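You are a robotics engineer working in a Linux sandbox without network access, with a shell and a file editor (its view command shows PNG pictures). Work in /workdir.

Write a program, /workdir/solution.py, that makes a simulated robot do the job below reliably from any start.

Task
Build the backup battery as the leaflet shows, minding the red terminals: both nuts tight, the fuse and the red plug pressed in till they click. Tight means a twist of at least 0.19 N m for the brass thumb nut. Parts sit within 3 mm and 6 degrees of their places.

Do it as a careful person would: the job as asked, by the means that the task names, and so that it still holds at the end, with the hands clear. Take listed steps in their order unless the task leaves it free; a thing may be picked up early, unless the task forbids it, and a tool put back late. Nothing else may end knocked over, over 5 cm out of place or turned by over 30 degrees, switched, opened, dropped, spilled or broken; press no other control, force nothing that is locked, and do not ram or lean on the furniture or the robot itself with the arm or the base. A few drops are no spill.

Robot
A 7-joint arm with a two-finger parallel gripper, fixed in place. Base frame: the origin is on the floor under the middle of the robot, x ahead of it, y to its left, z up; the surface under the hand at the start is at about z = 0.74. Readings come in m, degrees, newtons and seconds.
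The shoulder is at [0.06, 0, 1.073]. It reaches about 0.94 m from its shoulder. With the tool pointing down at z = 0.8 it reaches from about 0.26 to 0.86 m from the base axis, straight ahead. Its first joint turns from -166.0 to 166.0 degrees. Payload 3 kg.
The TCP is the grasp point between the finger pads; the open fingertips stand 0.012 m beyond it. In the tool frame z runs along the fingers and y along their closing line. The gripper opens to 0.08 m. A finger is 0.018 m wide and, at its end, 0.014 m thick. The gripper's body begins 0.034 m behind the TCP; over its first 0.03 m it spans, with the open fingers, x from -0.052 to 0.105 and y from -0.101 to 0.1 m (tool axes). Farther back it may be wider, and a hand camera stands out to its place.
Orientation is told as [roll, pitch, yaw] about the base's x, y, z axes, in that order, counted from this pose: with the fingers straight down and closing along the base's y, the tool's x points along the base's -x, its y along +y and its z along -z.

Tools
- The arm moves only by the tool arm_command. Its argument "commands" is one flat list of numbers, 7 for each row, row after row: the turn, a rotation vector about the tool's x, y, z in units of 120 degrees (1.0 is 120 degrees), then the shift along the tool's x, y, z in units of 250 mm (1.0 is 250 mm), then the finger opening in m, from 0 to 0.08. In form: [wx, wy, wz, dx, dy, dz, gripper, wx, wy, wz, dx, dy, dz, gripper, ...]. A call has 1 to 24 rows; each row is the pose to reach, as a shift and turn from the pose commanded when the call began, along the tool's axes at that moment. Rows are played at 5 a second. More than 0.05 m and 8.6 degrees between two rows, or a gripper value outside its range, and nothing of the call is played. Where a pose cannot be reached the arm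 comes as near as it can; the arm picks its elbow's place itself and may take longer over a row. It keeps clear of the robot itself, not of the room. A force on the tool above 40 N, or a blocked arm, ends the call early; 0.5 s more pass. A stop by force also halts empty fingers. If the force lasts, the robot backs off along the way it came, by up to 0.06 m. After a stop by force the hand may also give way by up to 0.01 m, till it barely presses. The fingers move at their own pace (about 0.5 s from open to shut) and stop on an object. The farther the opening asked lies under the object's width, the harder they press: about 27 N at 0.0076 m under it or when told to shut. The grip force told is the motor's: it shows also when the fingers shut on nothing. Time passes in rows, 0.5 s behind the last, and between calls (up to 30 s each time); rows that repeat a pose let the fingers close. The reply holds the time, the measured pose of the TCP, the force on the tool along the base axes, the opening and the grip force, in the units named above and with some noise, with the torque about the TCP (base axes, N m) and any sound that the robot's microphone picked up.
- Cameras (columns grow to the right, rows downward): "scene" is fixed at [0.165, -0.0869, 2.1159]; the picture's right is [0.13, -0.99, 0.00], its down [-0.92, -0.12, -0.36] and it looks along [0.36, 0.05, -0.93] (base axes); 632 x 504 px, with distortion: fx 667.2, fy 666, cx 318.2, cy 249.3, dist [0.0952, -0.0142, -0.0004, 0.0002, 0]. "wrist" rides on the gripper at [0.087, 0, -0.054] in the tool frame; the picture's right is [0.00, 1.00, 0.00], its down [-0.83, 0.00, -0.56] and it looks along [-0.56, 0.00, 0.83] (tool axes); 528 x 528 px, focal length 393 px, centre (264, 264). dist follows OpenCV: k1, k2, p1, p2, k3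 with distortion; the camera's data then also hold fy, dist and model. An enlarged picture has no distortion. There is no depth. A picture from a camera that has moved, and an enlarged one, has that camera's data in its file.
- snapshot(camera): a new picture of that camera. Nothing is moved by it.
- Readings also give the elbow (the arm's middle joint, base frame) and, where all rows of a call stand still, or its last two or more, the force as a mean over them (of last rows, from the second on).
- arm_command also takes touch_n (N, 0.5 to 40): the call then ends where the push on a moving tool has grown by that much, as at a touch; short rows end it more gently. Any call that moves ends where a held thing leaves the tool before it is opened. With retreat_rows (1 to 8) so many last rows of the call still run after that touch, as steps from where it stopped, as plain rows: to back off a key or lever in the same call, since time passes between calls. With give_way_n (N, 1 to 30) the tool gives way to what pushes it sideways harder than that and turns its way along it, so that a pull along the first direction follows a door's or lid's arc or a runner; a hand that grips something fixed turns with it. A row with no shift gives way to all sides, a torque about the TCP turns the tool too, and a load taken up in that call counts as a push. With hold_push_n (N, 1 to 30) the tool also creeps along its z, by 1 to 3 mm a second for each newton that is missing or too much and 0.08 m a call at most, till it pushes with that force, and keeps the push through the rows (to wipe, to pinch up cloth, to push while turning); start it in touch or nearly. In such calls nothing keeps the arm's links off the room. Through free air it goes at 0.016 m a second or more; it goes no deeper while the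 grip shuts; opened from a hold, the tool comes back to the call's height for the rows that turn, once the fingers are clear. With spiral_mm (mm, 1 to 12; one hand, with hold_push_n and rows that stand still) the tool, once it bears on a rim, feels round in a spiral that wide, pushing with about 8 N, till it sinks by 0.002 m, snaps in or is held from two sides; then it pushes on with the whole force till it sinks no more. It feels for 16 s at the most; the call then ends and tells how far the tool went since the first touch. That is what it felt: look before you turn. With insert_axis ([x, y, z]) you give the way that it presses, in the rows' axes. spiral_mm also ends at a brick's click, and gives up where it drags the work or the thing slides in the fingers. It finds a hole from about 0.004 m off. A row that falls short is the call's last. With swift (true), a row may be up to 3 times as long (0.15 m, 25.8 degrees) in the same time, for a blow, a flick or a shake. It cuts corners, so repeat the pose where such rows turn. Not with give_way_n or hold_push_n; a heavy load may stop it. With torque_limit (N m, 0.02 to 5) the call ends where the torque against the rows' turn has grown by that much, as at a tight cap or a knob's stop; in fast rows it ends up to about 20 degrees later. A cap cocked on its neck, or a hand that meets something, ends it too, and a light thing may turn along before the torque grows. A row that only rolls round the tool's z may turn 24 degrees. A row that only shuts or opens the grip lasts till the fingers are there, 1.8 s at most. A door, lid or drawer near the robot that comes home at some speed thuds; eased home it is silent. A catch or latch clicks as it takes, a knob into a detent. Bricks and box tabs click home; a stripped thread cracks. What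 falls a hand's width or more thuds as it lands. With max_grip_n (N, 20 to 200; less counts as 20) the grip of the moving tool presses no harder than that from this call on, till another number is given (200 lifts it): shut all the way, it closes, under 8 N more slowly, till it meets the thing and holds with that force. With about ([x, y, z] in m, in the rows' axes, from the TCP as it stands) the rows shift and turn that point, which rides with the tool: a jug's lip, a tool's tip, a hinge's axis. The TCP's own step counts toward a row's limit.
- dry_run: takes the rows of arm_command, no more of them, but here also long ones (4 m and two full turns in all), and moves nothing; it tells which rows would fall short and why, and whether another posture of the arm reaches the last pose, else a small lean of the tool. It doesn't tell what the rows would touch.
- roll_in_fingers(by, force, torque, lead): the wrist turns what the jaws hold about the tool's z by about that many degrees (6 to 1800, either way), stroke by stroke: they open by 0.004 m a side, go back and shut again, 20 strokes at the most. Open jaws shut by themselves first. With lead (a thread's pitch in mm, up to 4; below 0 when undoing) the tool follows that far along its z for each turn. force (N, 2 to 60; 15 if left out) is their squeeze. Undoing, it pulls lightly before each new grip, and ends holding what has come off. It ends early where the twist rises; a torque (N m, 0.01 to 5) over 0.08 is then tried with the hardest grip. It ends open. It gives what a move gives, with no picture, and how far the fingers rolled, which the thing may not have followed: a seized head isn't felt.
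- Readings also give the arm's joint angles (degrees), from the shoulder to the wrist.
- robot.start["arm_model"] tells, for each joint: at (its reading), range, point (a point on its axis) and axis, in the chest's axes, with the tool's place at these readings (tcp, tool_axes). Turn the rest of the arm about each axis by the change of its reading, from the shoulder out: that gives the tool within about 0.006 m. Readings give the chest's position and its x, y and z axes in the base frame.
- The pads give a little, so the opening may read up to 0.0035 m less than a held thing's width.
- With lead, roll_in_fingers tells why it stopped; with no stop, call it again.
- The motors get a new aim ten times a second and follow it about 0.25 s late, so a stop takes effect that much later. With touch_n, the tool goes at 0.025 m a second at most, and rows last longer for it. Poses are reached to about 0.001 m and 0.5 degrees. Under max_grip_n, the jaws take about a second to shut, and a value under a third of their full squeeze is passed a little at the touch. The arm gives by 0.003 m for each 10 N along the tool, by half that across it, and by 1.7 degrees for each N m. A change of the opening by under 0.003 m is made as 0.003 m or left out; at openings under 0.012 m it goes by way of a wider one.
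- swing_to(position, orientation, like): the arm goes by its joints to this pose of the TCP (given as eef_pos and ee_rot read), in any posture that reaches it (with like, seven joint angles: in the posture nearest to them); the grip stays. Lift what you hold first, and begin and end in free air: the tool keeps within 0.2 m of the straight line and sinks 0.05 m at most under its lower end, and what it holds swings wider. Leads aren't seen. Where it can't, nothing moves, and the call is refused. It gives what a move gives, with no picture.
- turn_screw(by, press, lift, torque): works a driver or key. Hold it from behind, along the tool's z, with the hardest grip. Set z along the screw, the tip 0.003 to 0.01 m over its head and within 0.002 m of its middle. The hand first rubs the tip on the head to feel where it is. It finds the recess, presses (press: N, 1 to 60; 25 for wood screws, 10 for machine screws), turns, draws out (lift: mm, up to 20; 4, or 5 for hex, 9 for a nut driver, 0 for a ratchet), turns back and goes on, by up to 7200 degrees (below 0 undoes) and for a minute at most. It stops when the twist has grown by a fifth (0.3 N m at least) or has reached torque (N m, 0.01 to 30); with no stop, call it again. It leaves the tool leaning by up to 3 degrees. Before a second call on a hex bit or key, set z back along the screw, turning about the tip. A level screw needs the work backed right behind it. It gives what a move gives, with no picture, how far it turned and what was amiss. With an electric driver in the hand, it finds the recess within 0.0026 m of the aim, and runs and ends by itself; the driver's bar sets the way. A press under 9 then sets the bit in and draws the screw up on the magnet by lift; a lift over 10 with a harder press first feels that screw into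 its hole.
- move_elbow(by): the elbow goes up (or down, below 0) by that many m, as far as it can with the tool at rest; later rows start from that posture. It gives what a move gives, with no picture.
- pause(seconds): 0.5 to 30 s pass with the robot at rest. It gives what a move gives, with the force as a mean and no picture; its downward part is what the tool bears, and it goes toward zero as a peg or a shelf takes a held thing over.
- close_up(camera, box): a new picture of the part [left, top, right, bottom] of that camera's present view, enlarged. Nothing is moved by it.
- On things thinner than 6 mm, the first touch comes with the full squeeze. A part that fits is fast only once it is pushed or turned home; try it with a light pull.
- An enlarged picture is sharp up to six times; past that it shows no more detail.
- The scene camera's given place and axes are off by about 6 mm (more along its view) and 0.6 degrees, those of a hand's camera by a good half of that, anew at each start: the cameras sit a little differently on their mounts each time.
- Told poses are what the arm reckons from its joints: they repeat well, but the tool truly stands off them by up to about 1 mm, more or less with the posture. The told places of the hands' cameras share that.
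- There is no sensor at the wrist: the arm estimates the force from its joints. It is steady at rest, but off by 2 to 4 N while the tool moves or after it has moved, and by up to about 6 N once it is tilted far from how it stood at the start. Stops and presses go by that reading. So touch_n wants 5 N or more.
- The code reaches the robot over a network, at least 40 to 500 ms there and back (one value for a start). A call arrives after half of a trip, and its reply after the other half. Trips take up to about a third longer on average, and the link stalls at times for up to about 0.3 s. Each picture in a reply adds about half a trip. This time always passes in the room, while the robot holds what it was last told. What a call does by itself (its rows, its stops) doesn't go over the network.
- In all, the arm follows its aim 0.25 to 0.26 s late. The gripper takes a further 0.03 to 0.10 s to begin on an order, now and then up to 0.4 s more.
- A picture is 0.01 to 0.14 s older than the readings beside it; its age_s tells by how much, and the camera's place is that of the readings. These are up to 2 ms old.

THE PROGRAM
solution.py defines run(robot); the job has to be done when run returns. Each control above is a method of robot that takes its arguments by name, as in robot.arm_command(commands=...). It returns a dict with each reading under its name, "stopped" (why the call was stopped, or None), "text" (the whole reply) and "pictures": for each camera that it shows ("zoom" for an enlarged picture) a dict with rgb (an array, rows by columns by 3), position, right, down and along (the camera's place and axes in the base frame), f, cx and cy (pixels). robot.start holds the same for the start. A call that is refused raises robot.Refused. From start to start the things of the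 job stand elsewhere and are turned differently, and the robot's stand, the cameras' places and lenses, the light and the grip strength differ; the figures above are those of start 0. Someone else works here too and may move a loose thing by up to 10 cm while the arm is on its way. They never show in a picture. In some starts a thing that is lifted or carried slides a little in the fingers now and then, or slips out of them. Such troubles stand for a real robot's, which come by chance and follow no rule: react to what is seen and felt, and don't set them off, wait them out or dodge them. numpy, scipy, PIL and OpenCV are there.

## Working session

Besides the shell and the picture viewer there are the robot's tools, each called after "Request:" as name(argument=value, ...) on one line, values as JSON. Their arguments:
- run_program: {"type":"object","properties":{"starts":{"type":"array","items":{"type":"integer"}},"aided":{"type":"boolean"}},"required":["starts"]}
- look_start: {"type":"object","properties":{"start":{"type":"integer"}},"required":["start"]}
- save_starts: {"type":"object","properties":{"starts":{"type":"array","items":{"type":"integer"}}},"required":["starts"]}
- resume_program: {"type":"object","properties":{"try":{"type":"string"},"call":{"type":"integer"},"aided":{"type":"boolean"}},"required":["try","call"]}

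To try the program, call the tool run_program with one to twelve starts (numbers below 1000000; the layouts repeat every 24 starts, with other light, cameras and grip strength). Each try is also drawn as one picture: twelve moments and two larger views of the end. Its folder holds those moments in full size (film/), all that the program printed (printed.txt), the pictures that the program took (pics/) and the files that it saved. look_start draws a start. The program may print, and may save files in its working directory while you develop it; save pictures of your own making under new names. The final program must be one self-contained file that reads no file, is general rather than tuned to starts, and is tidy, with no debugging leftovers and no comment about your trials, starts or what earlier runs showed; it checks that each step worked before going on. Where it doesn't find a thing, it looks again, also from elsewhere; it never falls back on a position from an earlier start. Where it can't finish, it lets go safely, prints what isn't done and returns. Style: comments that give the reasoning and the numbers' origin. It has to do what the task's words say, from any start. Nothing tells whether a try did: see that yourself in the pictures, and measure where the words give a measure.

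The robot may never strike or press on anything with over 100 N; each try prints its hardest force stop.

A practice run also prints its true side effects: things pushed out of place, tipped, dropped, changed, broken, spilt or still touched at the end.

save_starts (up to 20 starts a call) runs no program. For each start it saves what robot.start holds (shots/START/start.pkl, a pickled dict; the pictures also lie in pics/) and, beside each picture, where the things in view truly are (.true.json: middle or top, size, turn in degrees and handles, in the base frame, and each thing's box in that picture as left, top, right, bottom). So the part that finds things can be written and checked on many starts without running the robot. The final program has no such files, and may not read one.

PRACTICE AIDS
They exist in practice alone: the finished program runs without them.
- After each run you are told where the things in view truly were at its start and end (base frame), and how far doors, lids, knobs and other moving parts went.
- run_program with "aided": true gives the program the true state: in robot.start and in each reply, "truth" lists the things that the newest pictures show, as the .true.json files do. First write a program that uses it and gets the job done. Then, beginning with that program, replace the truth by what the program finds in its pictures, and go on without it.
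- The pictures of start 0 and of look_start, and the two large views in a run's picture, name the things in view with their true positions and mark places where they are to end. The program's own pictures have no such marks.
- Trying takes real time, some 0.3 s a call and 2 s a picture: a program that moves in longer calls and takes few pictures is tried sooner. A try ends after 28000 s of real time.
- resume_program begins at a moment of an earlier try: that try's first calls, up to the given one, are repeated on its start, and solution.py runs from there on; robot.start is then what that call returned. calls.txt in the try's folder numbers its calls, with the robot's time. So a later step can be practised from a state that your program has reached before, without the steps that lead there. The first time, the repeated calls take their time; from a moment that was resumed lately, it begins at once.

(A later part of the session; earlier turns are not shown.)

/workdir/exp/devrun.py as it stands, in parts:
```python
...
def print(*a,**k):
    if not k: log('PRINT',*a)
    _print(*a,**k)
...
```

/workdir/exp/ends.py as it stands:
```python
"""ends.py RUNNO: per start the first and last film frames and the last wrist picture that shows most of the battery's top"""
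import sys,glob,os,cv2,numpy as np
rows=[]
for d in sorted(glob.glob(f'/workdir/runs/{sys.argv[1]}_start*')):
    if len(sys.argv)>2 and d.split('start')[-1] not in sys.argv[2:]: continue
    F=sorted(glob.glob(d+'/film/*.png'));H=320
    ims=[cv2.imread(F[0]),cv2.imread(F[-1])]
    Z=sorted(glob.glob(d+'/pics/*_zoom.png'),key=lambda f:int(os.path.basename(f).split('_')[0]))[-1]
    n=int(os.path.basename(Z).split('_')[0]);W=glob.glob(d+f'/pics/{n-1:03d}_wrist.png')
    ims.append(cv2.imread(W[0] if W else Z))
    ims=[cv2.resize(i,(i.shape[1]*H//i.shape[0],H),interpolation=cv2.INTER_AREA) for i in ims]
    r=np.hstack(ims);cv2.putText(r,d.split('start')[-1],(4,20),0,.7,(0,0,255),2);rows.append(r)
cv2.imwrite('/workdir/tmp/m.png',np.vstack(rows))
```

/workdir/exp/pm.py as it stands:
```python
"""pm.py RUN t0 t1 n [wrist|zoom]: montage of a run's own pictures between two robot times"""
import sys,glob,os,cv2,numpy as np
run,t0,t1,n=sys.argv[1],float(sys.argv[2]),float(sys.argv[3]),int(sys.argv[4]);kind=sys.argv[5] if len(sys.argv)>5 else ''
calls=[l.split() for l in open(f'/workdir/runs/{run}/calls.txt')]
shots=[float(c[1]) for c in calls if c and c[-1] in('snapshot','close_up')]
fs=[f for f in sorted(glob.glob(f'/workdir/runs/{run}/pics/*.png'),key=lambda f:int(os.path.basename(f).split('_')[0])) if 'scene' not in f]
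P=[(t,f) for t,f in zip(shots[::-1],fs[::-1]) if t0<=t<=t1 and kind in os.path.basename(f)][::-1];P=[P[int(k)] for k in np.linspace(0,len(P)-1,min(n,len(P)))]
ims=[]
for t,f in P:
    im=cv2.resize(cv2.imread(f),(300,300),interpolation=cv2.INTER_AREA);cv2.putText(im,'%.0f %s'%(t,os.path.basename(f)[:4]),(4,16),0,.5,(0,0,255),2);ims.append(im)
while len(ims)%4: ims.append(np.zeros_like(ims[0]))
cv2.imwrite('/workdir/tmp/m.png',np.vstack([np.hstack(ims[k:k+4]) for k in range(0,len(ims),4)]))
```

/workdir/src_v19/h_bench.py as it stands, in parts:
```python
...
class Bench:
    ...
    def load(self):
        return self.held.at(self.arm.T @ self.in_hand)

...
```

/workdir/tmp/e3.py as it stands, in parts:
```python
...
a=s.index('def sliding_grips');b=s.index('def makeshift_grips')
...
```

View /workdir/tmp/m.png

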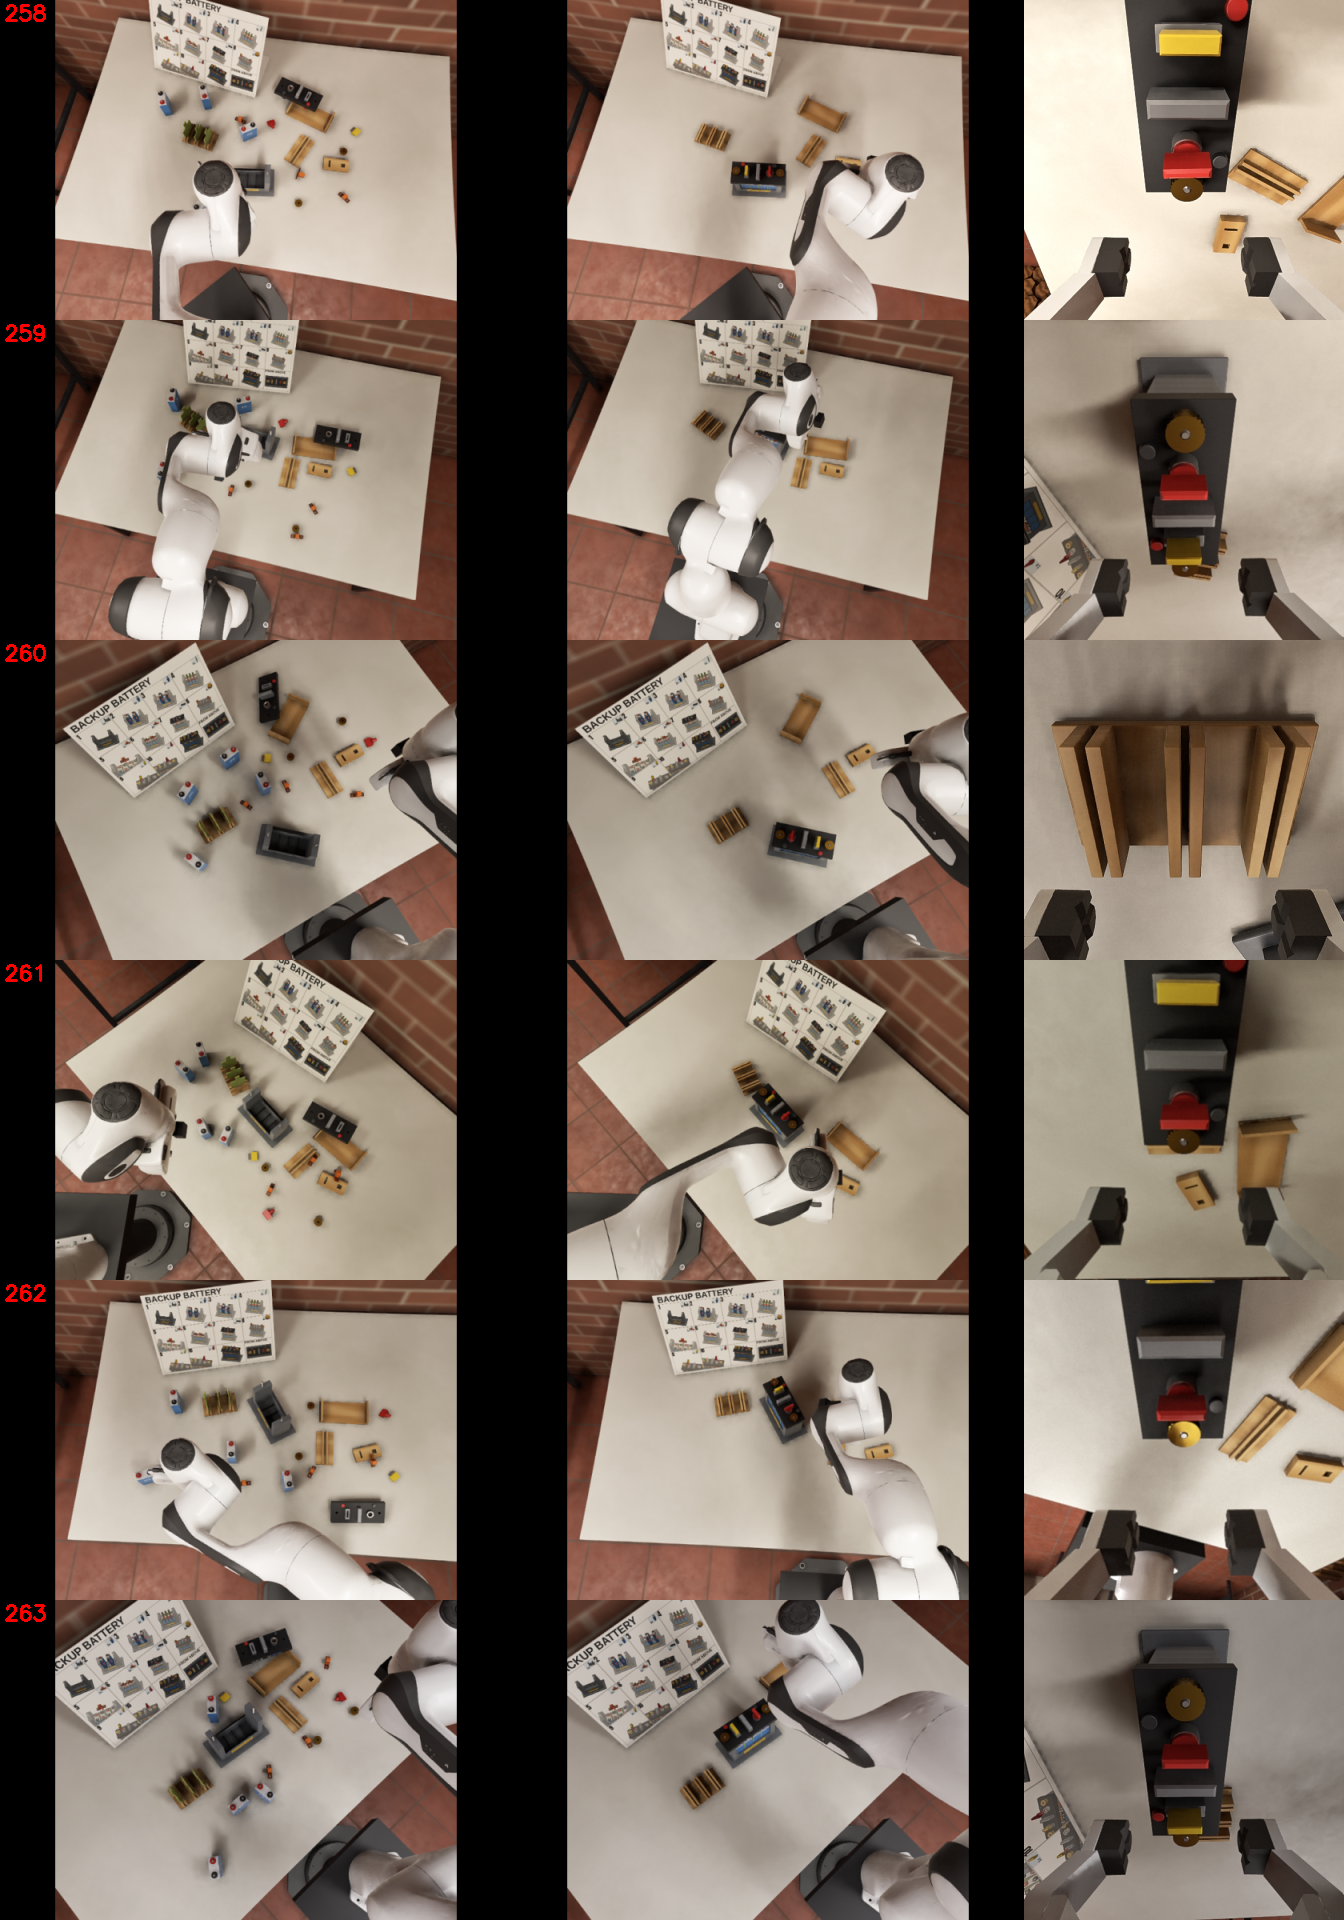

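Request:
save_starts(starts=[256,258,259,260,261,262])

```text
shots/256: start.pkl, pics/000_scene.true.json, pics/000_wrist.true.json
shots/258: start.pkl, pics/000_scene.true.json, pics/000_wrist.true.json
shots/259: start.pkl, pics/000_scene.true.json, pics/000_wrist.true.json
shots/260: start.pkl, pics/000_scene.true.json, pics/000_wrist.true.json
shots/261: start.pkl, pics/000_scene.true.json, pics/000_wrist.true.json
shots/262: start.pkl, pics/000_scene.true.json, pics/000_wrist.true.json
```

```bash
cd /workdir && python3 - <<'EOF'
import json,glob,cv2,numpy as np
for s in (256,258,259,260,261,262):
    d=json.load(open(f'shots/{s}/pics/000_scene.true.json'))
    items=d if isinstance(d,list) else d.get('things',d)
    print(s,[(t.get('name'),t.get('middle') or t.get('top'),t.get('turn') or t.get('turn_deg') or t.get('turned')) for t in items if any(w in t.get('name','') for w in('rest','board','block','rack'))])
rows=[]
for s,(x,y) in ((259,(.35,.31)),(260,(.40,.58))):
    F=sorted(glob.glob(f'runs/061_start{s}/film/*.png'));ims=[]
    for f in (F[0],F[5],F[8],F[-1]):
        im=cv2.imread(f);m=im.max(2).max(0)>8;im=im[:,m];h,w=im.shape[:2];cx,cy=int(x*w),int(y*h);r=h//7
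        c=cv2.resize(im[cy-r:cy+r,cx-r:cx+r],(320,320),interpolation=cv2.INTER_CUBIC)
        for k in range(0,320,40): cv2.line(c,(k,0),(k,319),(255,0,0),1);cv2.line(c,(0,k),(319,k),(255,0,0),1)
        cv2.putText(c,f'{s} '+f.split('_')[-1][:-4],(4,18),0,.6,(0,0,255),2);ims.append(c)
    rows.append(np.hstack(ims))
cv2.imwrite('tmp/racks.png',np.vstack(rows))
EOF
python3 exp/pm.py 061_start259 1090 1380 12 zoom
```

```text
256 []
258 []
259 []
260 []
261 []
262 []
```

View /workdir/tmp/racks.png

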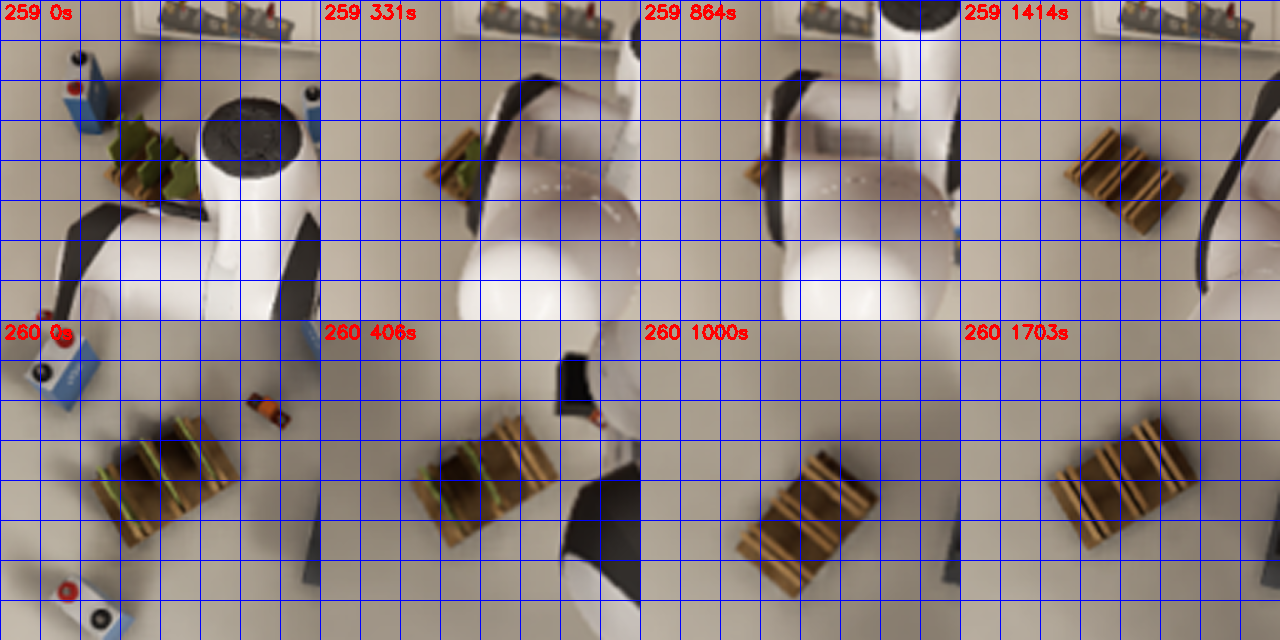

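View /workdir/tmp/m.png

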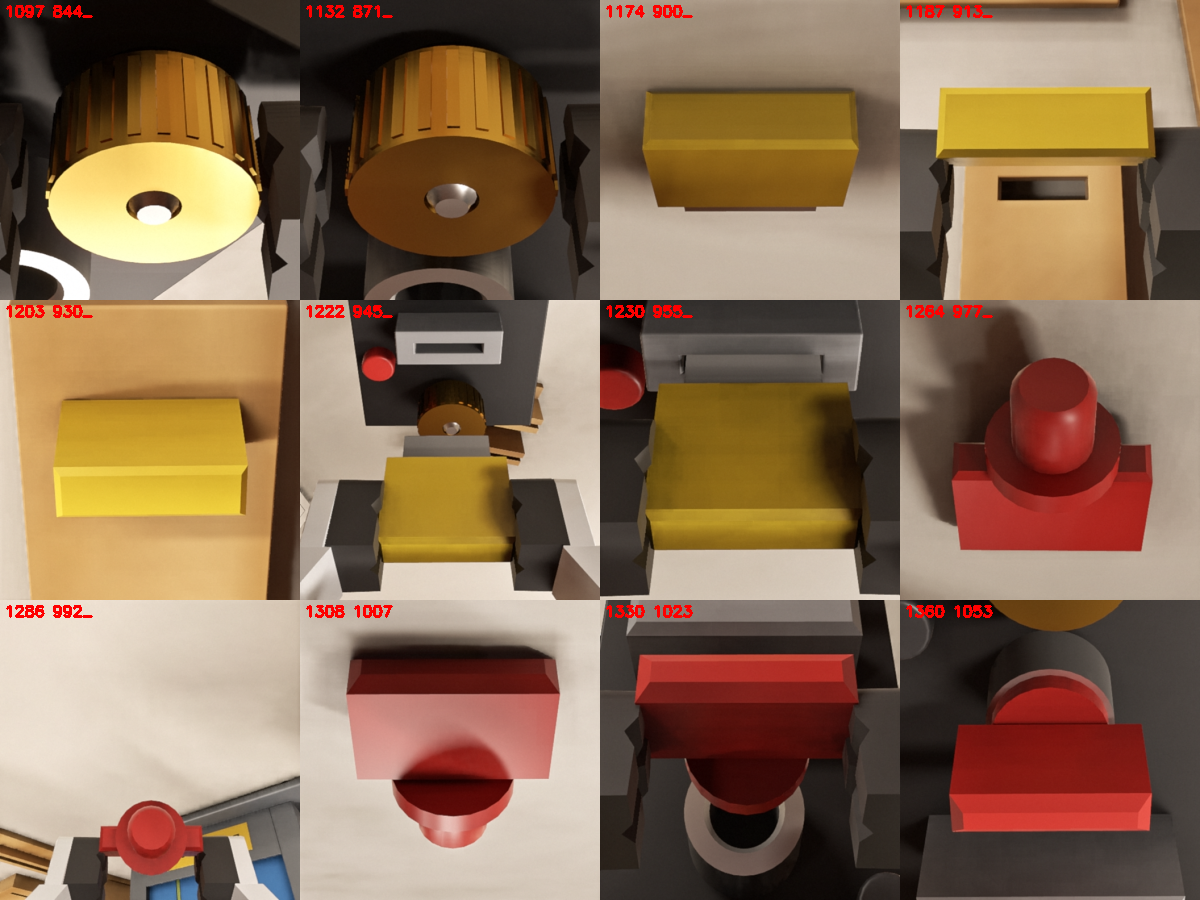

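```bash
cd /workdir; python3 exp/pm.py 061_start259 1231 1258 4 zoom; cp tmp/m.png tmp/a.png; python3 exp/pm.py 061_start259 900 1000 4 zoom; python3 -c "
import cv2,numpy as np;cv2.imwrite('/workdir/tmp/m.png',np.vstack([cv2.imread('/workdir/tmp/a.png'),cv2.imread('/workdir/tmp/m.png')]))"
```

```text
(no output)
```

View /workdir/tmp/m.png

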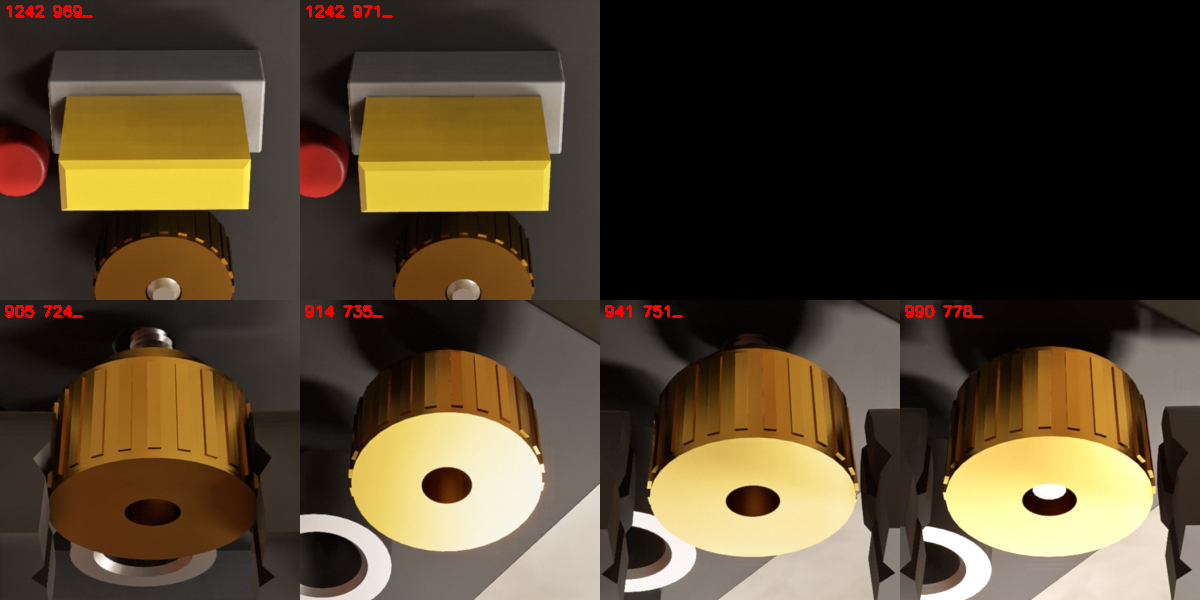

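Request:
run_program(starts=[264,265,266,267,268,269])

```text
start 264: the program ran to its end; ended at 1772 s after 1231 calls; force stops 0; side effects: none; picture: runs/063_start264/film.png
truly, at the start (base frame, m): battery frame middle [0.643, -0.114, 0.821], turned -88.0 degrees; blue battery cell middle [0.621, 0.326, 0.79], turned -75.0 degrees; blue battery cell middle [0.581, 0.108, 0.79], turned 83.0 degrees; blue battery cell middle [0.762, 0.168, 0.79], turned -168.0 degrees; blue battery cell middle [0.578, 0.268, 0.79], turned 90.0 degrees; green cell divider middle [0.669, 0.164, 0.796], turned -85.0 degrees; orange cell link middle [0.48, -0.413, 0.753], turned -170.0 degrees; green cell divider middle [0.673, 0.121, 0.796], turned -85.0 degrees; orange cell link middle [0.74, -0.192, 0.753], turned -6.0 degrees; green cell divider middle [0.676, 0.084, 0.796], turned -85.0 degrees; orange cell link middle [0.756, -0.143, 0.753], turned -152.0 degrees; black battery lid middle [0.878, -0.243, 0.764], turned -4.0 degrees; brass thumb nut middle [0.59, 0.016, 0.748], turned -86.0 degrees; brass thumb nut middle [0.556, -0.122, 0.748], turned -64.0 degrees; yellow fuse middle [0.641, 0.019, 0.744], turned -65.0 degrees; red isolator plug middle [0.461, -0.355, 0.749], turned 105.0 degrees
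truly, at the end (base frame, m): battery frame middle [0.643, -0.113, 0.821], turned -89.0 degrees; blue battery cell middle [0.644, -0.129, 0.799], turned -89.0 degrees; blue battery cell middle [0.643, -0.068, 0.799], turned -89.0 degrees; blue battery cell middle [0.643, -0.098, 0.799], turned 91.0 degrees; blue battery cell middle [0.644, -0.159, 0.799], turned 91.0 degrees; black battery lid middle [0.644, -0.114, 0.878], turned -89.0 degrees; brass thumb nut middle [0.642, -0.045, 0.893], turned -152.0 degrees; brass thumb nut middle [0.644, -0.182, 0.893], turned 18.0 degrees; yellow fuse middle [0.644, -0.078, 0.903], turned -89.0 degrees; red isolator plug middle [0.645, -0.15, 0.906], turned -87.0 degrees; link board middle [0.58, -0.26, 0.747], turned -90.0 degrees; fuse block middle [0.615, -0.37, 0.748], turned -90.0 degrees; lid rest middle [0.715, -0.325, 0.756], turned -90.0 degrees
cell 4: the cell slipped out of the fingers
cell 4: the cell slipped out of the fingers
cell 4: the cell lies otherwise than it seemed
cell 4: the cell slipped out of the fingers
the left front link: the link slipped out of the fingers
the right front link: the link has shifted in the fingers
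the lid: the lid has slid almost out of the fingers
The battery is built.

start 265: the program ran to its end; ended at 1615 s after 1047 calls; force stops 0; side effects: none; picture: runs/063_start265/film.png
truly, at the start (base frame, m): battery frame middle [0.543, 0.305, 0.821], turned 49.0 degrees; blue battery cell middle [0.392, 0.396, 0.79], turned 62.0 degrees; blue battery cell middle [0.572, 0.547, 0.79], turned -58.0 degrees; blue battery cell middle [0.719, 0.402, 0.79], turned -12.0 degrees; blue battery cell middle [0.551, 0.68, 0.79], turned 51.0 degrees; green cell divider middle [0.701, 0.562, 0.796], turned -93.0 degrees; orange cell link middle [0.585, -0.095, 0.753], turned 99.0 degrees; green cell divider middle [0.699, 0.519, 0.796], turned -93.0 degrees; orange cell link middle [0.603, 0.133, 0.767], turned 87.0 degrees; green cell divider middle [0.697, 0.482, 0.796], turned -93.0 degrees; orange cell link middle [0.792, 0.124, 0.753], turned -2.0 degrees; black battery lid middle [0.701, 0.212, 0.777], turned -91.0 degrees; brass thumb nut middle [0.785, 0.228, 0.748], turned 16.0 degrees; brass thumb nut middle [0.604, -0.072, 0.748], turned 120.0 degrees; yellow fuse middle [0.695, -0.109, 0.744], turned 157.0 degrees; red isolator plug middle [0.845, 0.106, 0.749], turned -178.0 degrees
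truly, at the end (base frame, m): battery frame middle [0.541, 0.307, 0.821], turned 49.0 degrees; blue battery cell middle [0.551, 0.318, 0.799], turned 49.0 degrees; blue battery cell middle [0.511, 0.273, 0.799], turned 49.0 degrees; blue battery cell middle [0.531, 0.295, 0.799], turned -131.0 degrees; blue battery cell middle [0.571, 0.341, 0.799], turned -131.0 degrees; green cell divider middle [0.561, 0.33, 0.813], turned -131.0 degrees; orange cell link middle [0.574, 0.318, 0.853], turned -131.0 degrees; green cell divider middle [0.541, 0.306, 0.813], turned -131.0 degrees; green cell divider middle [0.521, 0.284, 0.813], turned -131.0 degrees; orange cell link middle [0.528, 0.318, 0.853], turned -131.0 degrees; black battery lid middle [0.541, 0.308, 0.878], turned 49.0 degrees; brass thumb nut middle [0.496, 0.255, 0.893], turned -109.0 degrees; brass thumb nut middle [0.586, 0.358, 0.893], turned 107.0 degrees; yellow fuse middle [0.517, 0.281, 0.904], turned 48.0 degrees; red isolator plug middle [0.565, 0.335, 0.906], turned -131.0 degrees; fuse block middle [0.615, 0.03, 0.748], turned -90.0 degrees
the right divider: the divider seems to have been moved
the right divider: the divider lies otherwise than it seemed
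the right divider: the divider lies otherwise than it seemed
the right divider: the divider lies otherwise than it seemed
The battery is built.

start 266: the program ran to its end; ended at 1331 s after 977 calls; force stops 0; side effects: none; picture: runs/063_start266/film.png
truly, at the start (base frame, m): battery frame middle [0.645, -0.022, 0.821], turned -77.0 degrees; blue battery cell middle [0.42, 0.315, 0.79], turned 7.0 degrees; blue battery cell middle [0.571, 0.252, 0.79], turned 2.0 degrees; blue battery cell middle [0.76, 0.183, 0.79], turned -144.0 degrees; blue battery cell middle [0.758, 0.028, 0.79], turned -159.0 degrees; green cell divider middle [0.641, 0.229, 0.796], turned -80.0 degrees; orange cell link middle [0.512, 0.078, 0.753], turned -39.0 degrees; green cell divider middle [0.648, 0.187, 0.796], turned -80.0 degrees; orange cell link middle [0.438, -0.056, 0.753], turned -98.0 degrees; green cell divider middle [0.655, 0.15, 0.796], turned -80.0 degrees; orange cell link middle [0.458, -0.374, 0.753], turned -161.0 degrees; black battery lid middle [0.799, -0.205, 0.764], turned -96.0 degrees; brass thumb nut middle [0.473, -0.283, 0.748], turned -80.0 degrees; brass thumb nut middle [0.526, -0.024, 0.748], turned -142.0 degrees; yellow fuse middle [0.496, -0.414, 0.744], turned 173.0 degrees; red isolator plug middle [0.614, -0.425, 0.749], turned 93.0 degrees
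truly, at the end (base frame, m): battery frame middle [0.645, -0.022, 0.821], turned -78.0 degrees; blue battery cell middle [0.635, 0.023, 0.799], turned -78.0 degrees; black battery lid middle [0.645, -0.022, 0.878], turned -77.0 degrees; brass thumb nut middle [0.66, -0.089, 0.893], turned 82.0 degrees; brass thumb nut middle [0.63, 0.045, 0.893], turned -53.0 degrees; yellow fuse middle [0.638, 0.013, 0.903], turned -78.0 degrees; red isolator plug middle [0.653, -0.057, 0.906], turned -78.0 degrees; lid rest middle [0.715, -0.275, 0.756], turned -90.0 degrees; link board middle [0.58, -0.21, 0.747], turned -90.0 degrees; fuse block middle [0.615, -0.321, 0.748], turned -90.0 degrees
the right nut: the nut lies otherwise than it seemed
The battery is built.

start 267: the program ran to its end; ended at 1807 s after 1276 calls; force stops 0; side effects: none; picture: runs/063_start267/film.png
truly, at the start (base frame, m): battery frame middle [0.548, 0.4, 0.821], turned -40.0 degrees; blue battery cell middle [0.688, 0.493, 0.79], turned -111.0 degrees; blue battery cell middle [0.266, 0.459, 0.79], turned 124.0 degrees; blue battery cell middle [0.409, 0.352, 0.79], turned 14.0 degrees; blue battery cell middle [0.359, 0.431, 0.79], turned 44.0 degrees; green cell divider middle [0.381, 0.598, 0.796], turned -40.0 degrees; orange cell link middle [0.485, 0.321, 0.753], turned 22.0 degrees; green cell divider middle [0.414, 0.571, 0.796], turned -40.0 degrees; orange cell link middle [0.614, 0.564, 0.753], turned -25.0 degrees; green cell divider middle [0.442, 0.547, 0.796], turned -40.0 degrees; orange cell link middle [0.513, 0.176, 0.753], turned 110.0 degrees; black battery lid middle [0.807, 0.28, 0.78], turned 125.0 degrees; brass thumb nut middle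 [0.703, 0.131, 0.748], turned 165.0 degrees; brass thumb nut middle [0.736, 0.543, 0.748], turned 147.0 degrees; yellow fuse middle [0.632, 0.448, 0.744], turned 63.0 degrees; red isolator plug middle [0.44, 0.181, 0.749], turned 129.0 degrees
truly, at the end (base frame, m): battery frame middle [0.52, 0.378, 0.821], turned -43.0 degrees; blue battery cell middle [0.509, 0.389, 0.799], turned 136.0 degrees; blue battery cell middle [0.553, 0.346, 0.799], turned 136.0 degrees; blue battery cell middle [0.531, 0.368, 0.799], turned -44.0 degrees; blue battery cell middle [0.487, 0.41, 0.799], turned -44.0 degrees; black battery lid middle [0.52, 0.378, 0.878], turned -44.0 degrees; brass thumb nut middle [0.57, 0.331, 0.893], turned 135.0 degrees; brass thumb nut middle [0.47, 0.426, 0.893], turned -51.0 degrees; yellow fuse middle [0.494, 0.403, 0.903], turned -43.0 degrees; red isolator plug middle [0.546, 0.353, 0.906], turned -45.0 degrees; lid rest middle [0.77, 0.312, 0.756], turned -45.0 degrees; link board middle [0.629, 0.262, 0.747], turned -45.0 degrees; fuse block middle [0.732, 0.209, 0.748], turned -45.0 degrees
cell 2: the cell has slid almost out of the fingers
the right front link: the link slipped out of the fingers
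the right front link: the link lies otherwise than it seemed
the left nut: the nut seems to have been moved
the left nut: the nut isn't where it was
the fuse: it won't go in
The battery is built.

start 268: the program ran to its end; ended at 1290 s after 977 calls; force stops 0; side effects: none; picture: runs/063_start268/film.png
truly, at the start (base frame, m): battery frame middle [0.498, 0.542, 0.821], turned -44.0 degrees; blue battery cell middle [0.356, 0.394, 0.79], turned -126.0 degrees; blue battery cell middle [0.153, 0.753, 0.79], turned 150.0 degrees; blue battery cell middle [0.222, 0.571, 0.79], turned 114.0 degrees; blue battery cell middle [0.316, 0.534, 0.79], turned 93.0 degrees; green cell divider middle [0.354, 0.756, 0.796], turned -30.0 degrees; orange cell link middle [0.517, 0.322, 0.753], turned 94.0 degrees; green cell divider middle [0.391, 0.735, 0.796], turned -30.0 degrees; orange cell link middle [0.795, 0.299, 0.753], turned 120.0 degrees; green cell divider middle [0.423, 0.717, 0.796], turned -30.0 degrees; orange cell link middle [0.705, 0.316, 0.769], turned -34.0 degrees; black battery lid middle [0.562, 0.64, 0.764], turned -61.0 degrees; brass thumb nut middle [0.672, 0.521, 0.748], turned 108.0 degrees; brass thumb nut middle [0.595, 0.237, 0.748], turned -84.0 degrees; yellow fuse middle [0.811, 0.222, 0.744], turned 16.0 degrees; red isolator plug middle [0.376, 0.464, 0.749], turned -83.0 degrees
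truly, at the end (base frame, m): battery frame middle [0.496, 0.542, 0.821], turned -44.0 degrees; blue battery cell middle [0.507, 0.531, 0.799], turned -45.0 degrees; blue battery cell middle [0.485, 0.552, 0.799], turned 136.0 degrees; blue battery cell middle [0.463, 0.574, 0.799], turned -45.0 degrees; blue battery cell middle [0.529, 0.51, 0.799], turned 136.0 degrees; black battery lid middle [0.496, 0.541, 0.878], turned -44.0 degrees; brass thumb nut middle [0.545, 0.494, 0.893], turned 101.0 degrees; brass thumb nut middle [0.447, 0.59, 0.893], turned 16.0 degrees; yellow fuse middle [0.471, 0.567, 0.903], turned -44.0 degrees; red isolator plug middle [0.522, 0.516, 0.906], turned -44.0 degrees; link board middle [0.573, 0.382, 0.747], turned -57.0 degrees; fuse block middle [0.685, 0.305, 0.748], turned -37.0 degrees; lid rest middle [0.735, 0.417, 0.756], turned -45.0 degrees
The battery is built.

start 269: the program ran to its end; ended at 1616 s after 1029 calls; force stops 0; side effects: none; picture: runs/063_start269/film.png
truly, at the start (base frame, m): battery frame middle [0.475, 0.504, 0.821], turned -43.0 degrees; blue battery cell middle [0.247, 0.384, 0.79], turned 19.0 degrees; blue battery cell middle [0.389, 0.734, 0.79], turned 46.0 degrees; blue battery cell middle [0.398, 0.421, 0.79], turned 133.0 degrees; blue battery cell middle [0.16, 0.586, 0.79], turned 86.0 degrees; green cell divider middle [0.232, 0.642, 0.796], turned -17.0 degrees; orange cell link middle [0.26, 0.482, 0.753], turned 87.0 degrees; green cell divider middle [0.272, 0.63, 0.796], turned -17.0 degrees; orange cell link middle [0.565, 0.155, 0.753], turned -180.0 degrees; green cell divider middle [0.308, 0.619, 0.796], turned -17.0 degrees; orange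 cell link middle [0.711, 0.204, 0.753], turned -55.0 degrees; black battery lid middle [0.569, 0.625, 0.764], turned 126.0 degrees; brass thumb nut middle [0.364, 0.353, 0.748], turned 139.0 degrees; brass thumb nut middle [0.655, 0.123, 0.748], turned -122.0 degrees; yellow fuse middle [0.52, 0.234, 0.744], turned -110.0 degrees; red isolator plug middle [0.427, 0.352, 0.749], turned -121.0 degrees
truly, at the end (base frame, m): battery frame middle [0.474, 0.505, 0.821], turned -44.0 degrees; blue battery cell middle [0.485, 0.495, 0.799], turned -44.0 degrees; blue battery cell middle [0.507, 0.474, 0.799], turned 136.0 degrees; blue battery cell middle [0.441, 0.537, 0.799], turned -44.0 degrees; blue battery cell middle [0.463, 0.516, 0.799], turned 136.0 degrees; black battery lid middle [0.476, 0.505, 0.878], turned -44.0 degrees; brass thumb nut middle [0.524, 0.457, 0.893], turned -144.0 degrees; brass thumb nut middle [0.425, 0.552, 0.893], turned -57.0 degrees; yellow fuse middle [0.45, 0.53, 0.903], turned -44.0 degrees; red isolator plug middle [0.502, 0.48, 0.906], turned -43.0 degrees; fuse block middle [0.662, 0.28, 0.748], turned -46.0 degrees; link board middle [0.559, 0.332, 0.747], turned -45.0 degrees; lid rest middle [0.7, 0.382, 0.756], turned -45.0 degrees
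the fuse: the fuse seems to have been moved
the fuse: the fuse isn't where it was
the fuse: the fuse lies otherwise than it seemed
The battery is built.
```

```bash
cd /workdir && md5sum solution.py; python3 exp/ends.py 063
```

```text
839a79a4b538a2cf7d5cc3ae4d62cf5d  solution.py
```

View /workdir/tmp/m.png

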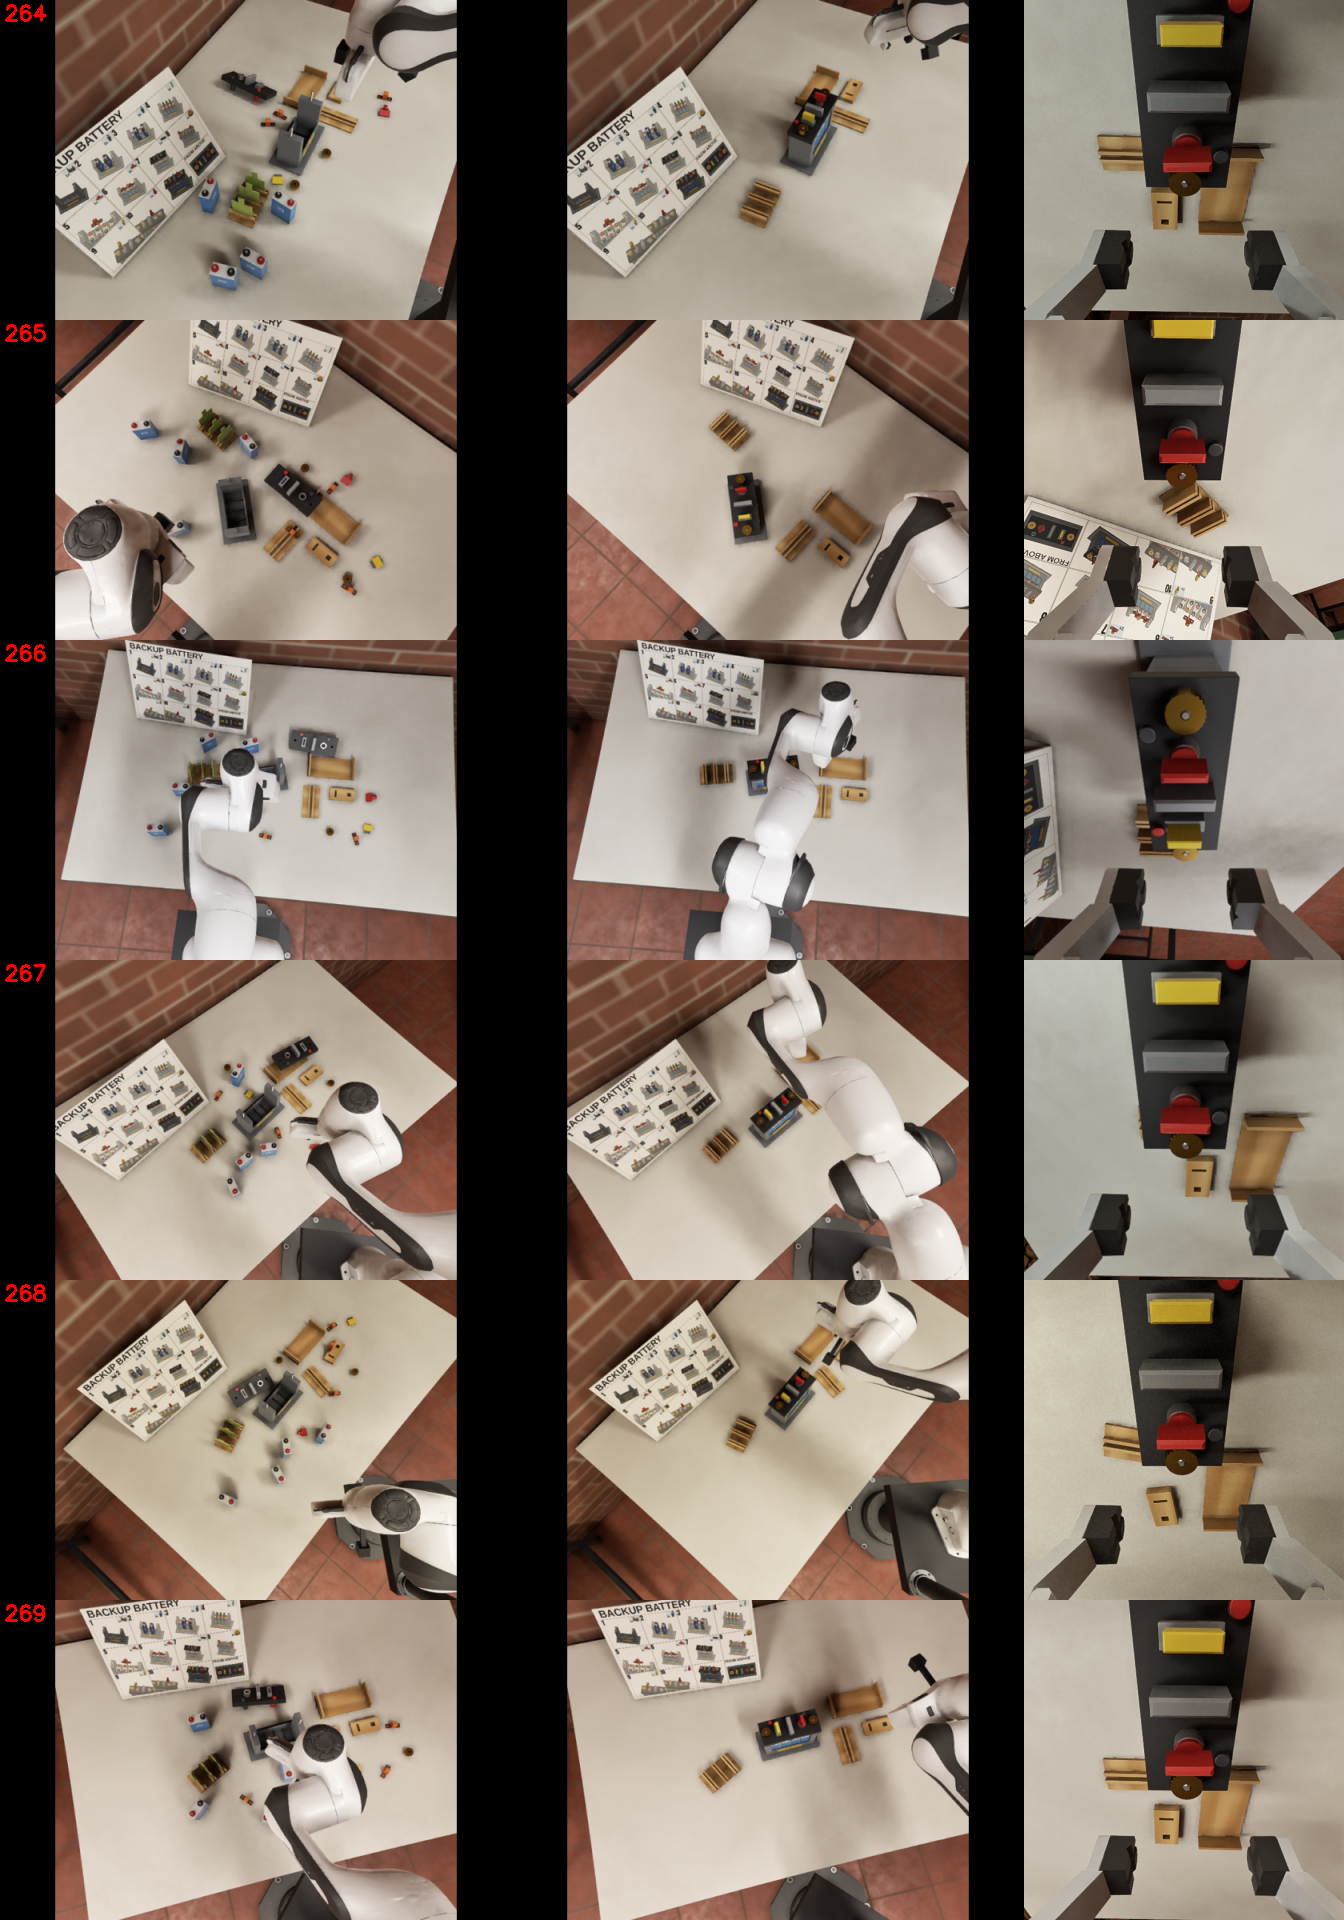

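```bash
cd /workdir && ls -ld --time-style=full-iso runs/06[1-9]*; for d in runs/062_*; do echo "== $d"; ls $d | head; cat $d/printed.txt 2>/dev/null; tail -n 1 $d/calls.txt 2>/dev/null; done; uptime
```

```text
drwxr-xr-x 4 agent agent 4096 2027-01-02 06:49:53.250309889 +0000 runs/061_start258
drwxr-xr-x 4 agent agent 4096 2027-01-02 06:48:35.614307052 +0000 runs/061_start259
drwxr-xr-x 4 agent agent 4096 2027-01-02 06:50:36.210311459 +0000 runs/061_start260
drwxr-xr-x 4 agent agent 4096 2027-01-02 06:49:56.806310019 +0000 runs/061_start261
drwxr-xr-x 4 agent agent 4096 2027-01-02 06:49:06.522308181 +0000 runs/061_start262
drwxr-xr-x 4 agent agent 4096 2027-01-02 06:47:43.718305155 +0000 runs/061_start263
drwxr-xr-x 4 agent agent 4096 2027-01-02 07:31:26.050400999 +0000 runs/063_start264
drwxr-xr-x 4 agent agent 4096 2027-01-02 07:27:50.654393126 +0000 runs/063_start265
drwxr-xr-x 4 agent agent 4096 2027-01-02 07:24:19.490385408 +0000 runs/063_start266
drwxr-xr-x 4 agent agent 4096 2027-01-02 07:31:58.474402184 +0000 runs/063_start267
drwxr-xr-x 4 agent agent 4096 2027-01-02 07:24:10.634385085 +0000 runs/063_start268
drwxr-xr-x 4 agent agent 4096 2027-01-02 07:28:20.894394232 +0000 runs/063_start269
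== runs/062_*
 10:12:40 up 17:28,  0 users,  load average: 0.00, 0.00, 0.00ls: cannot access 'runs/062_*': No such file or directory
```

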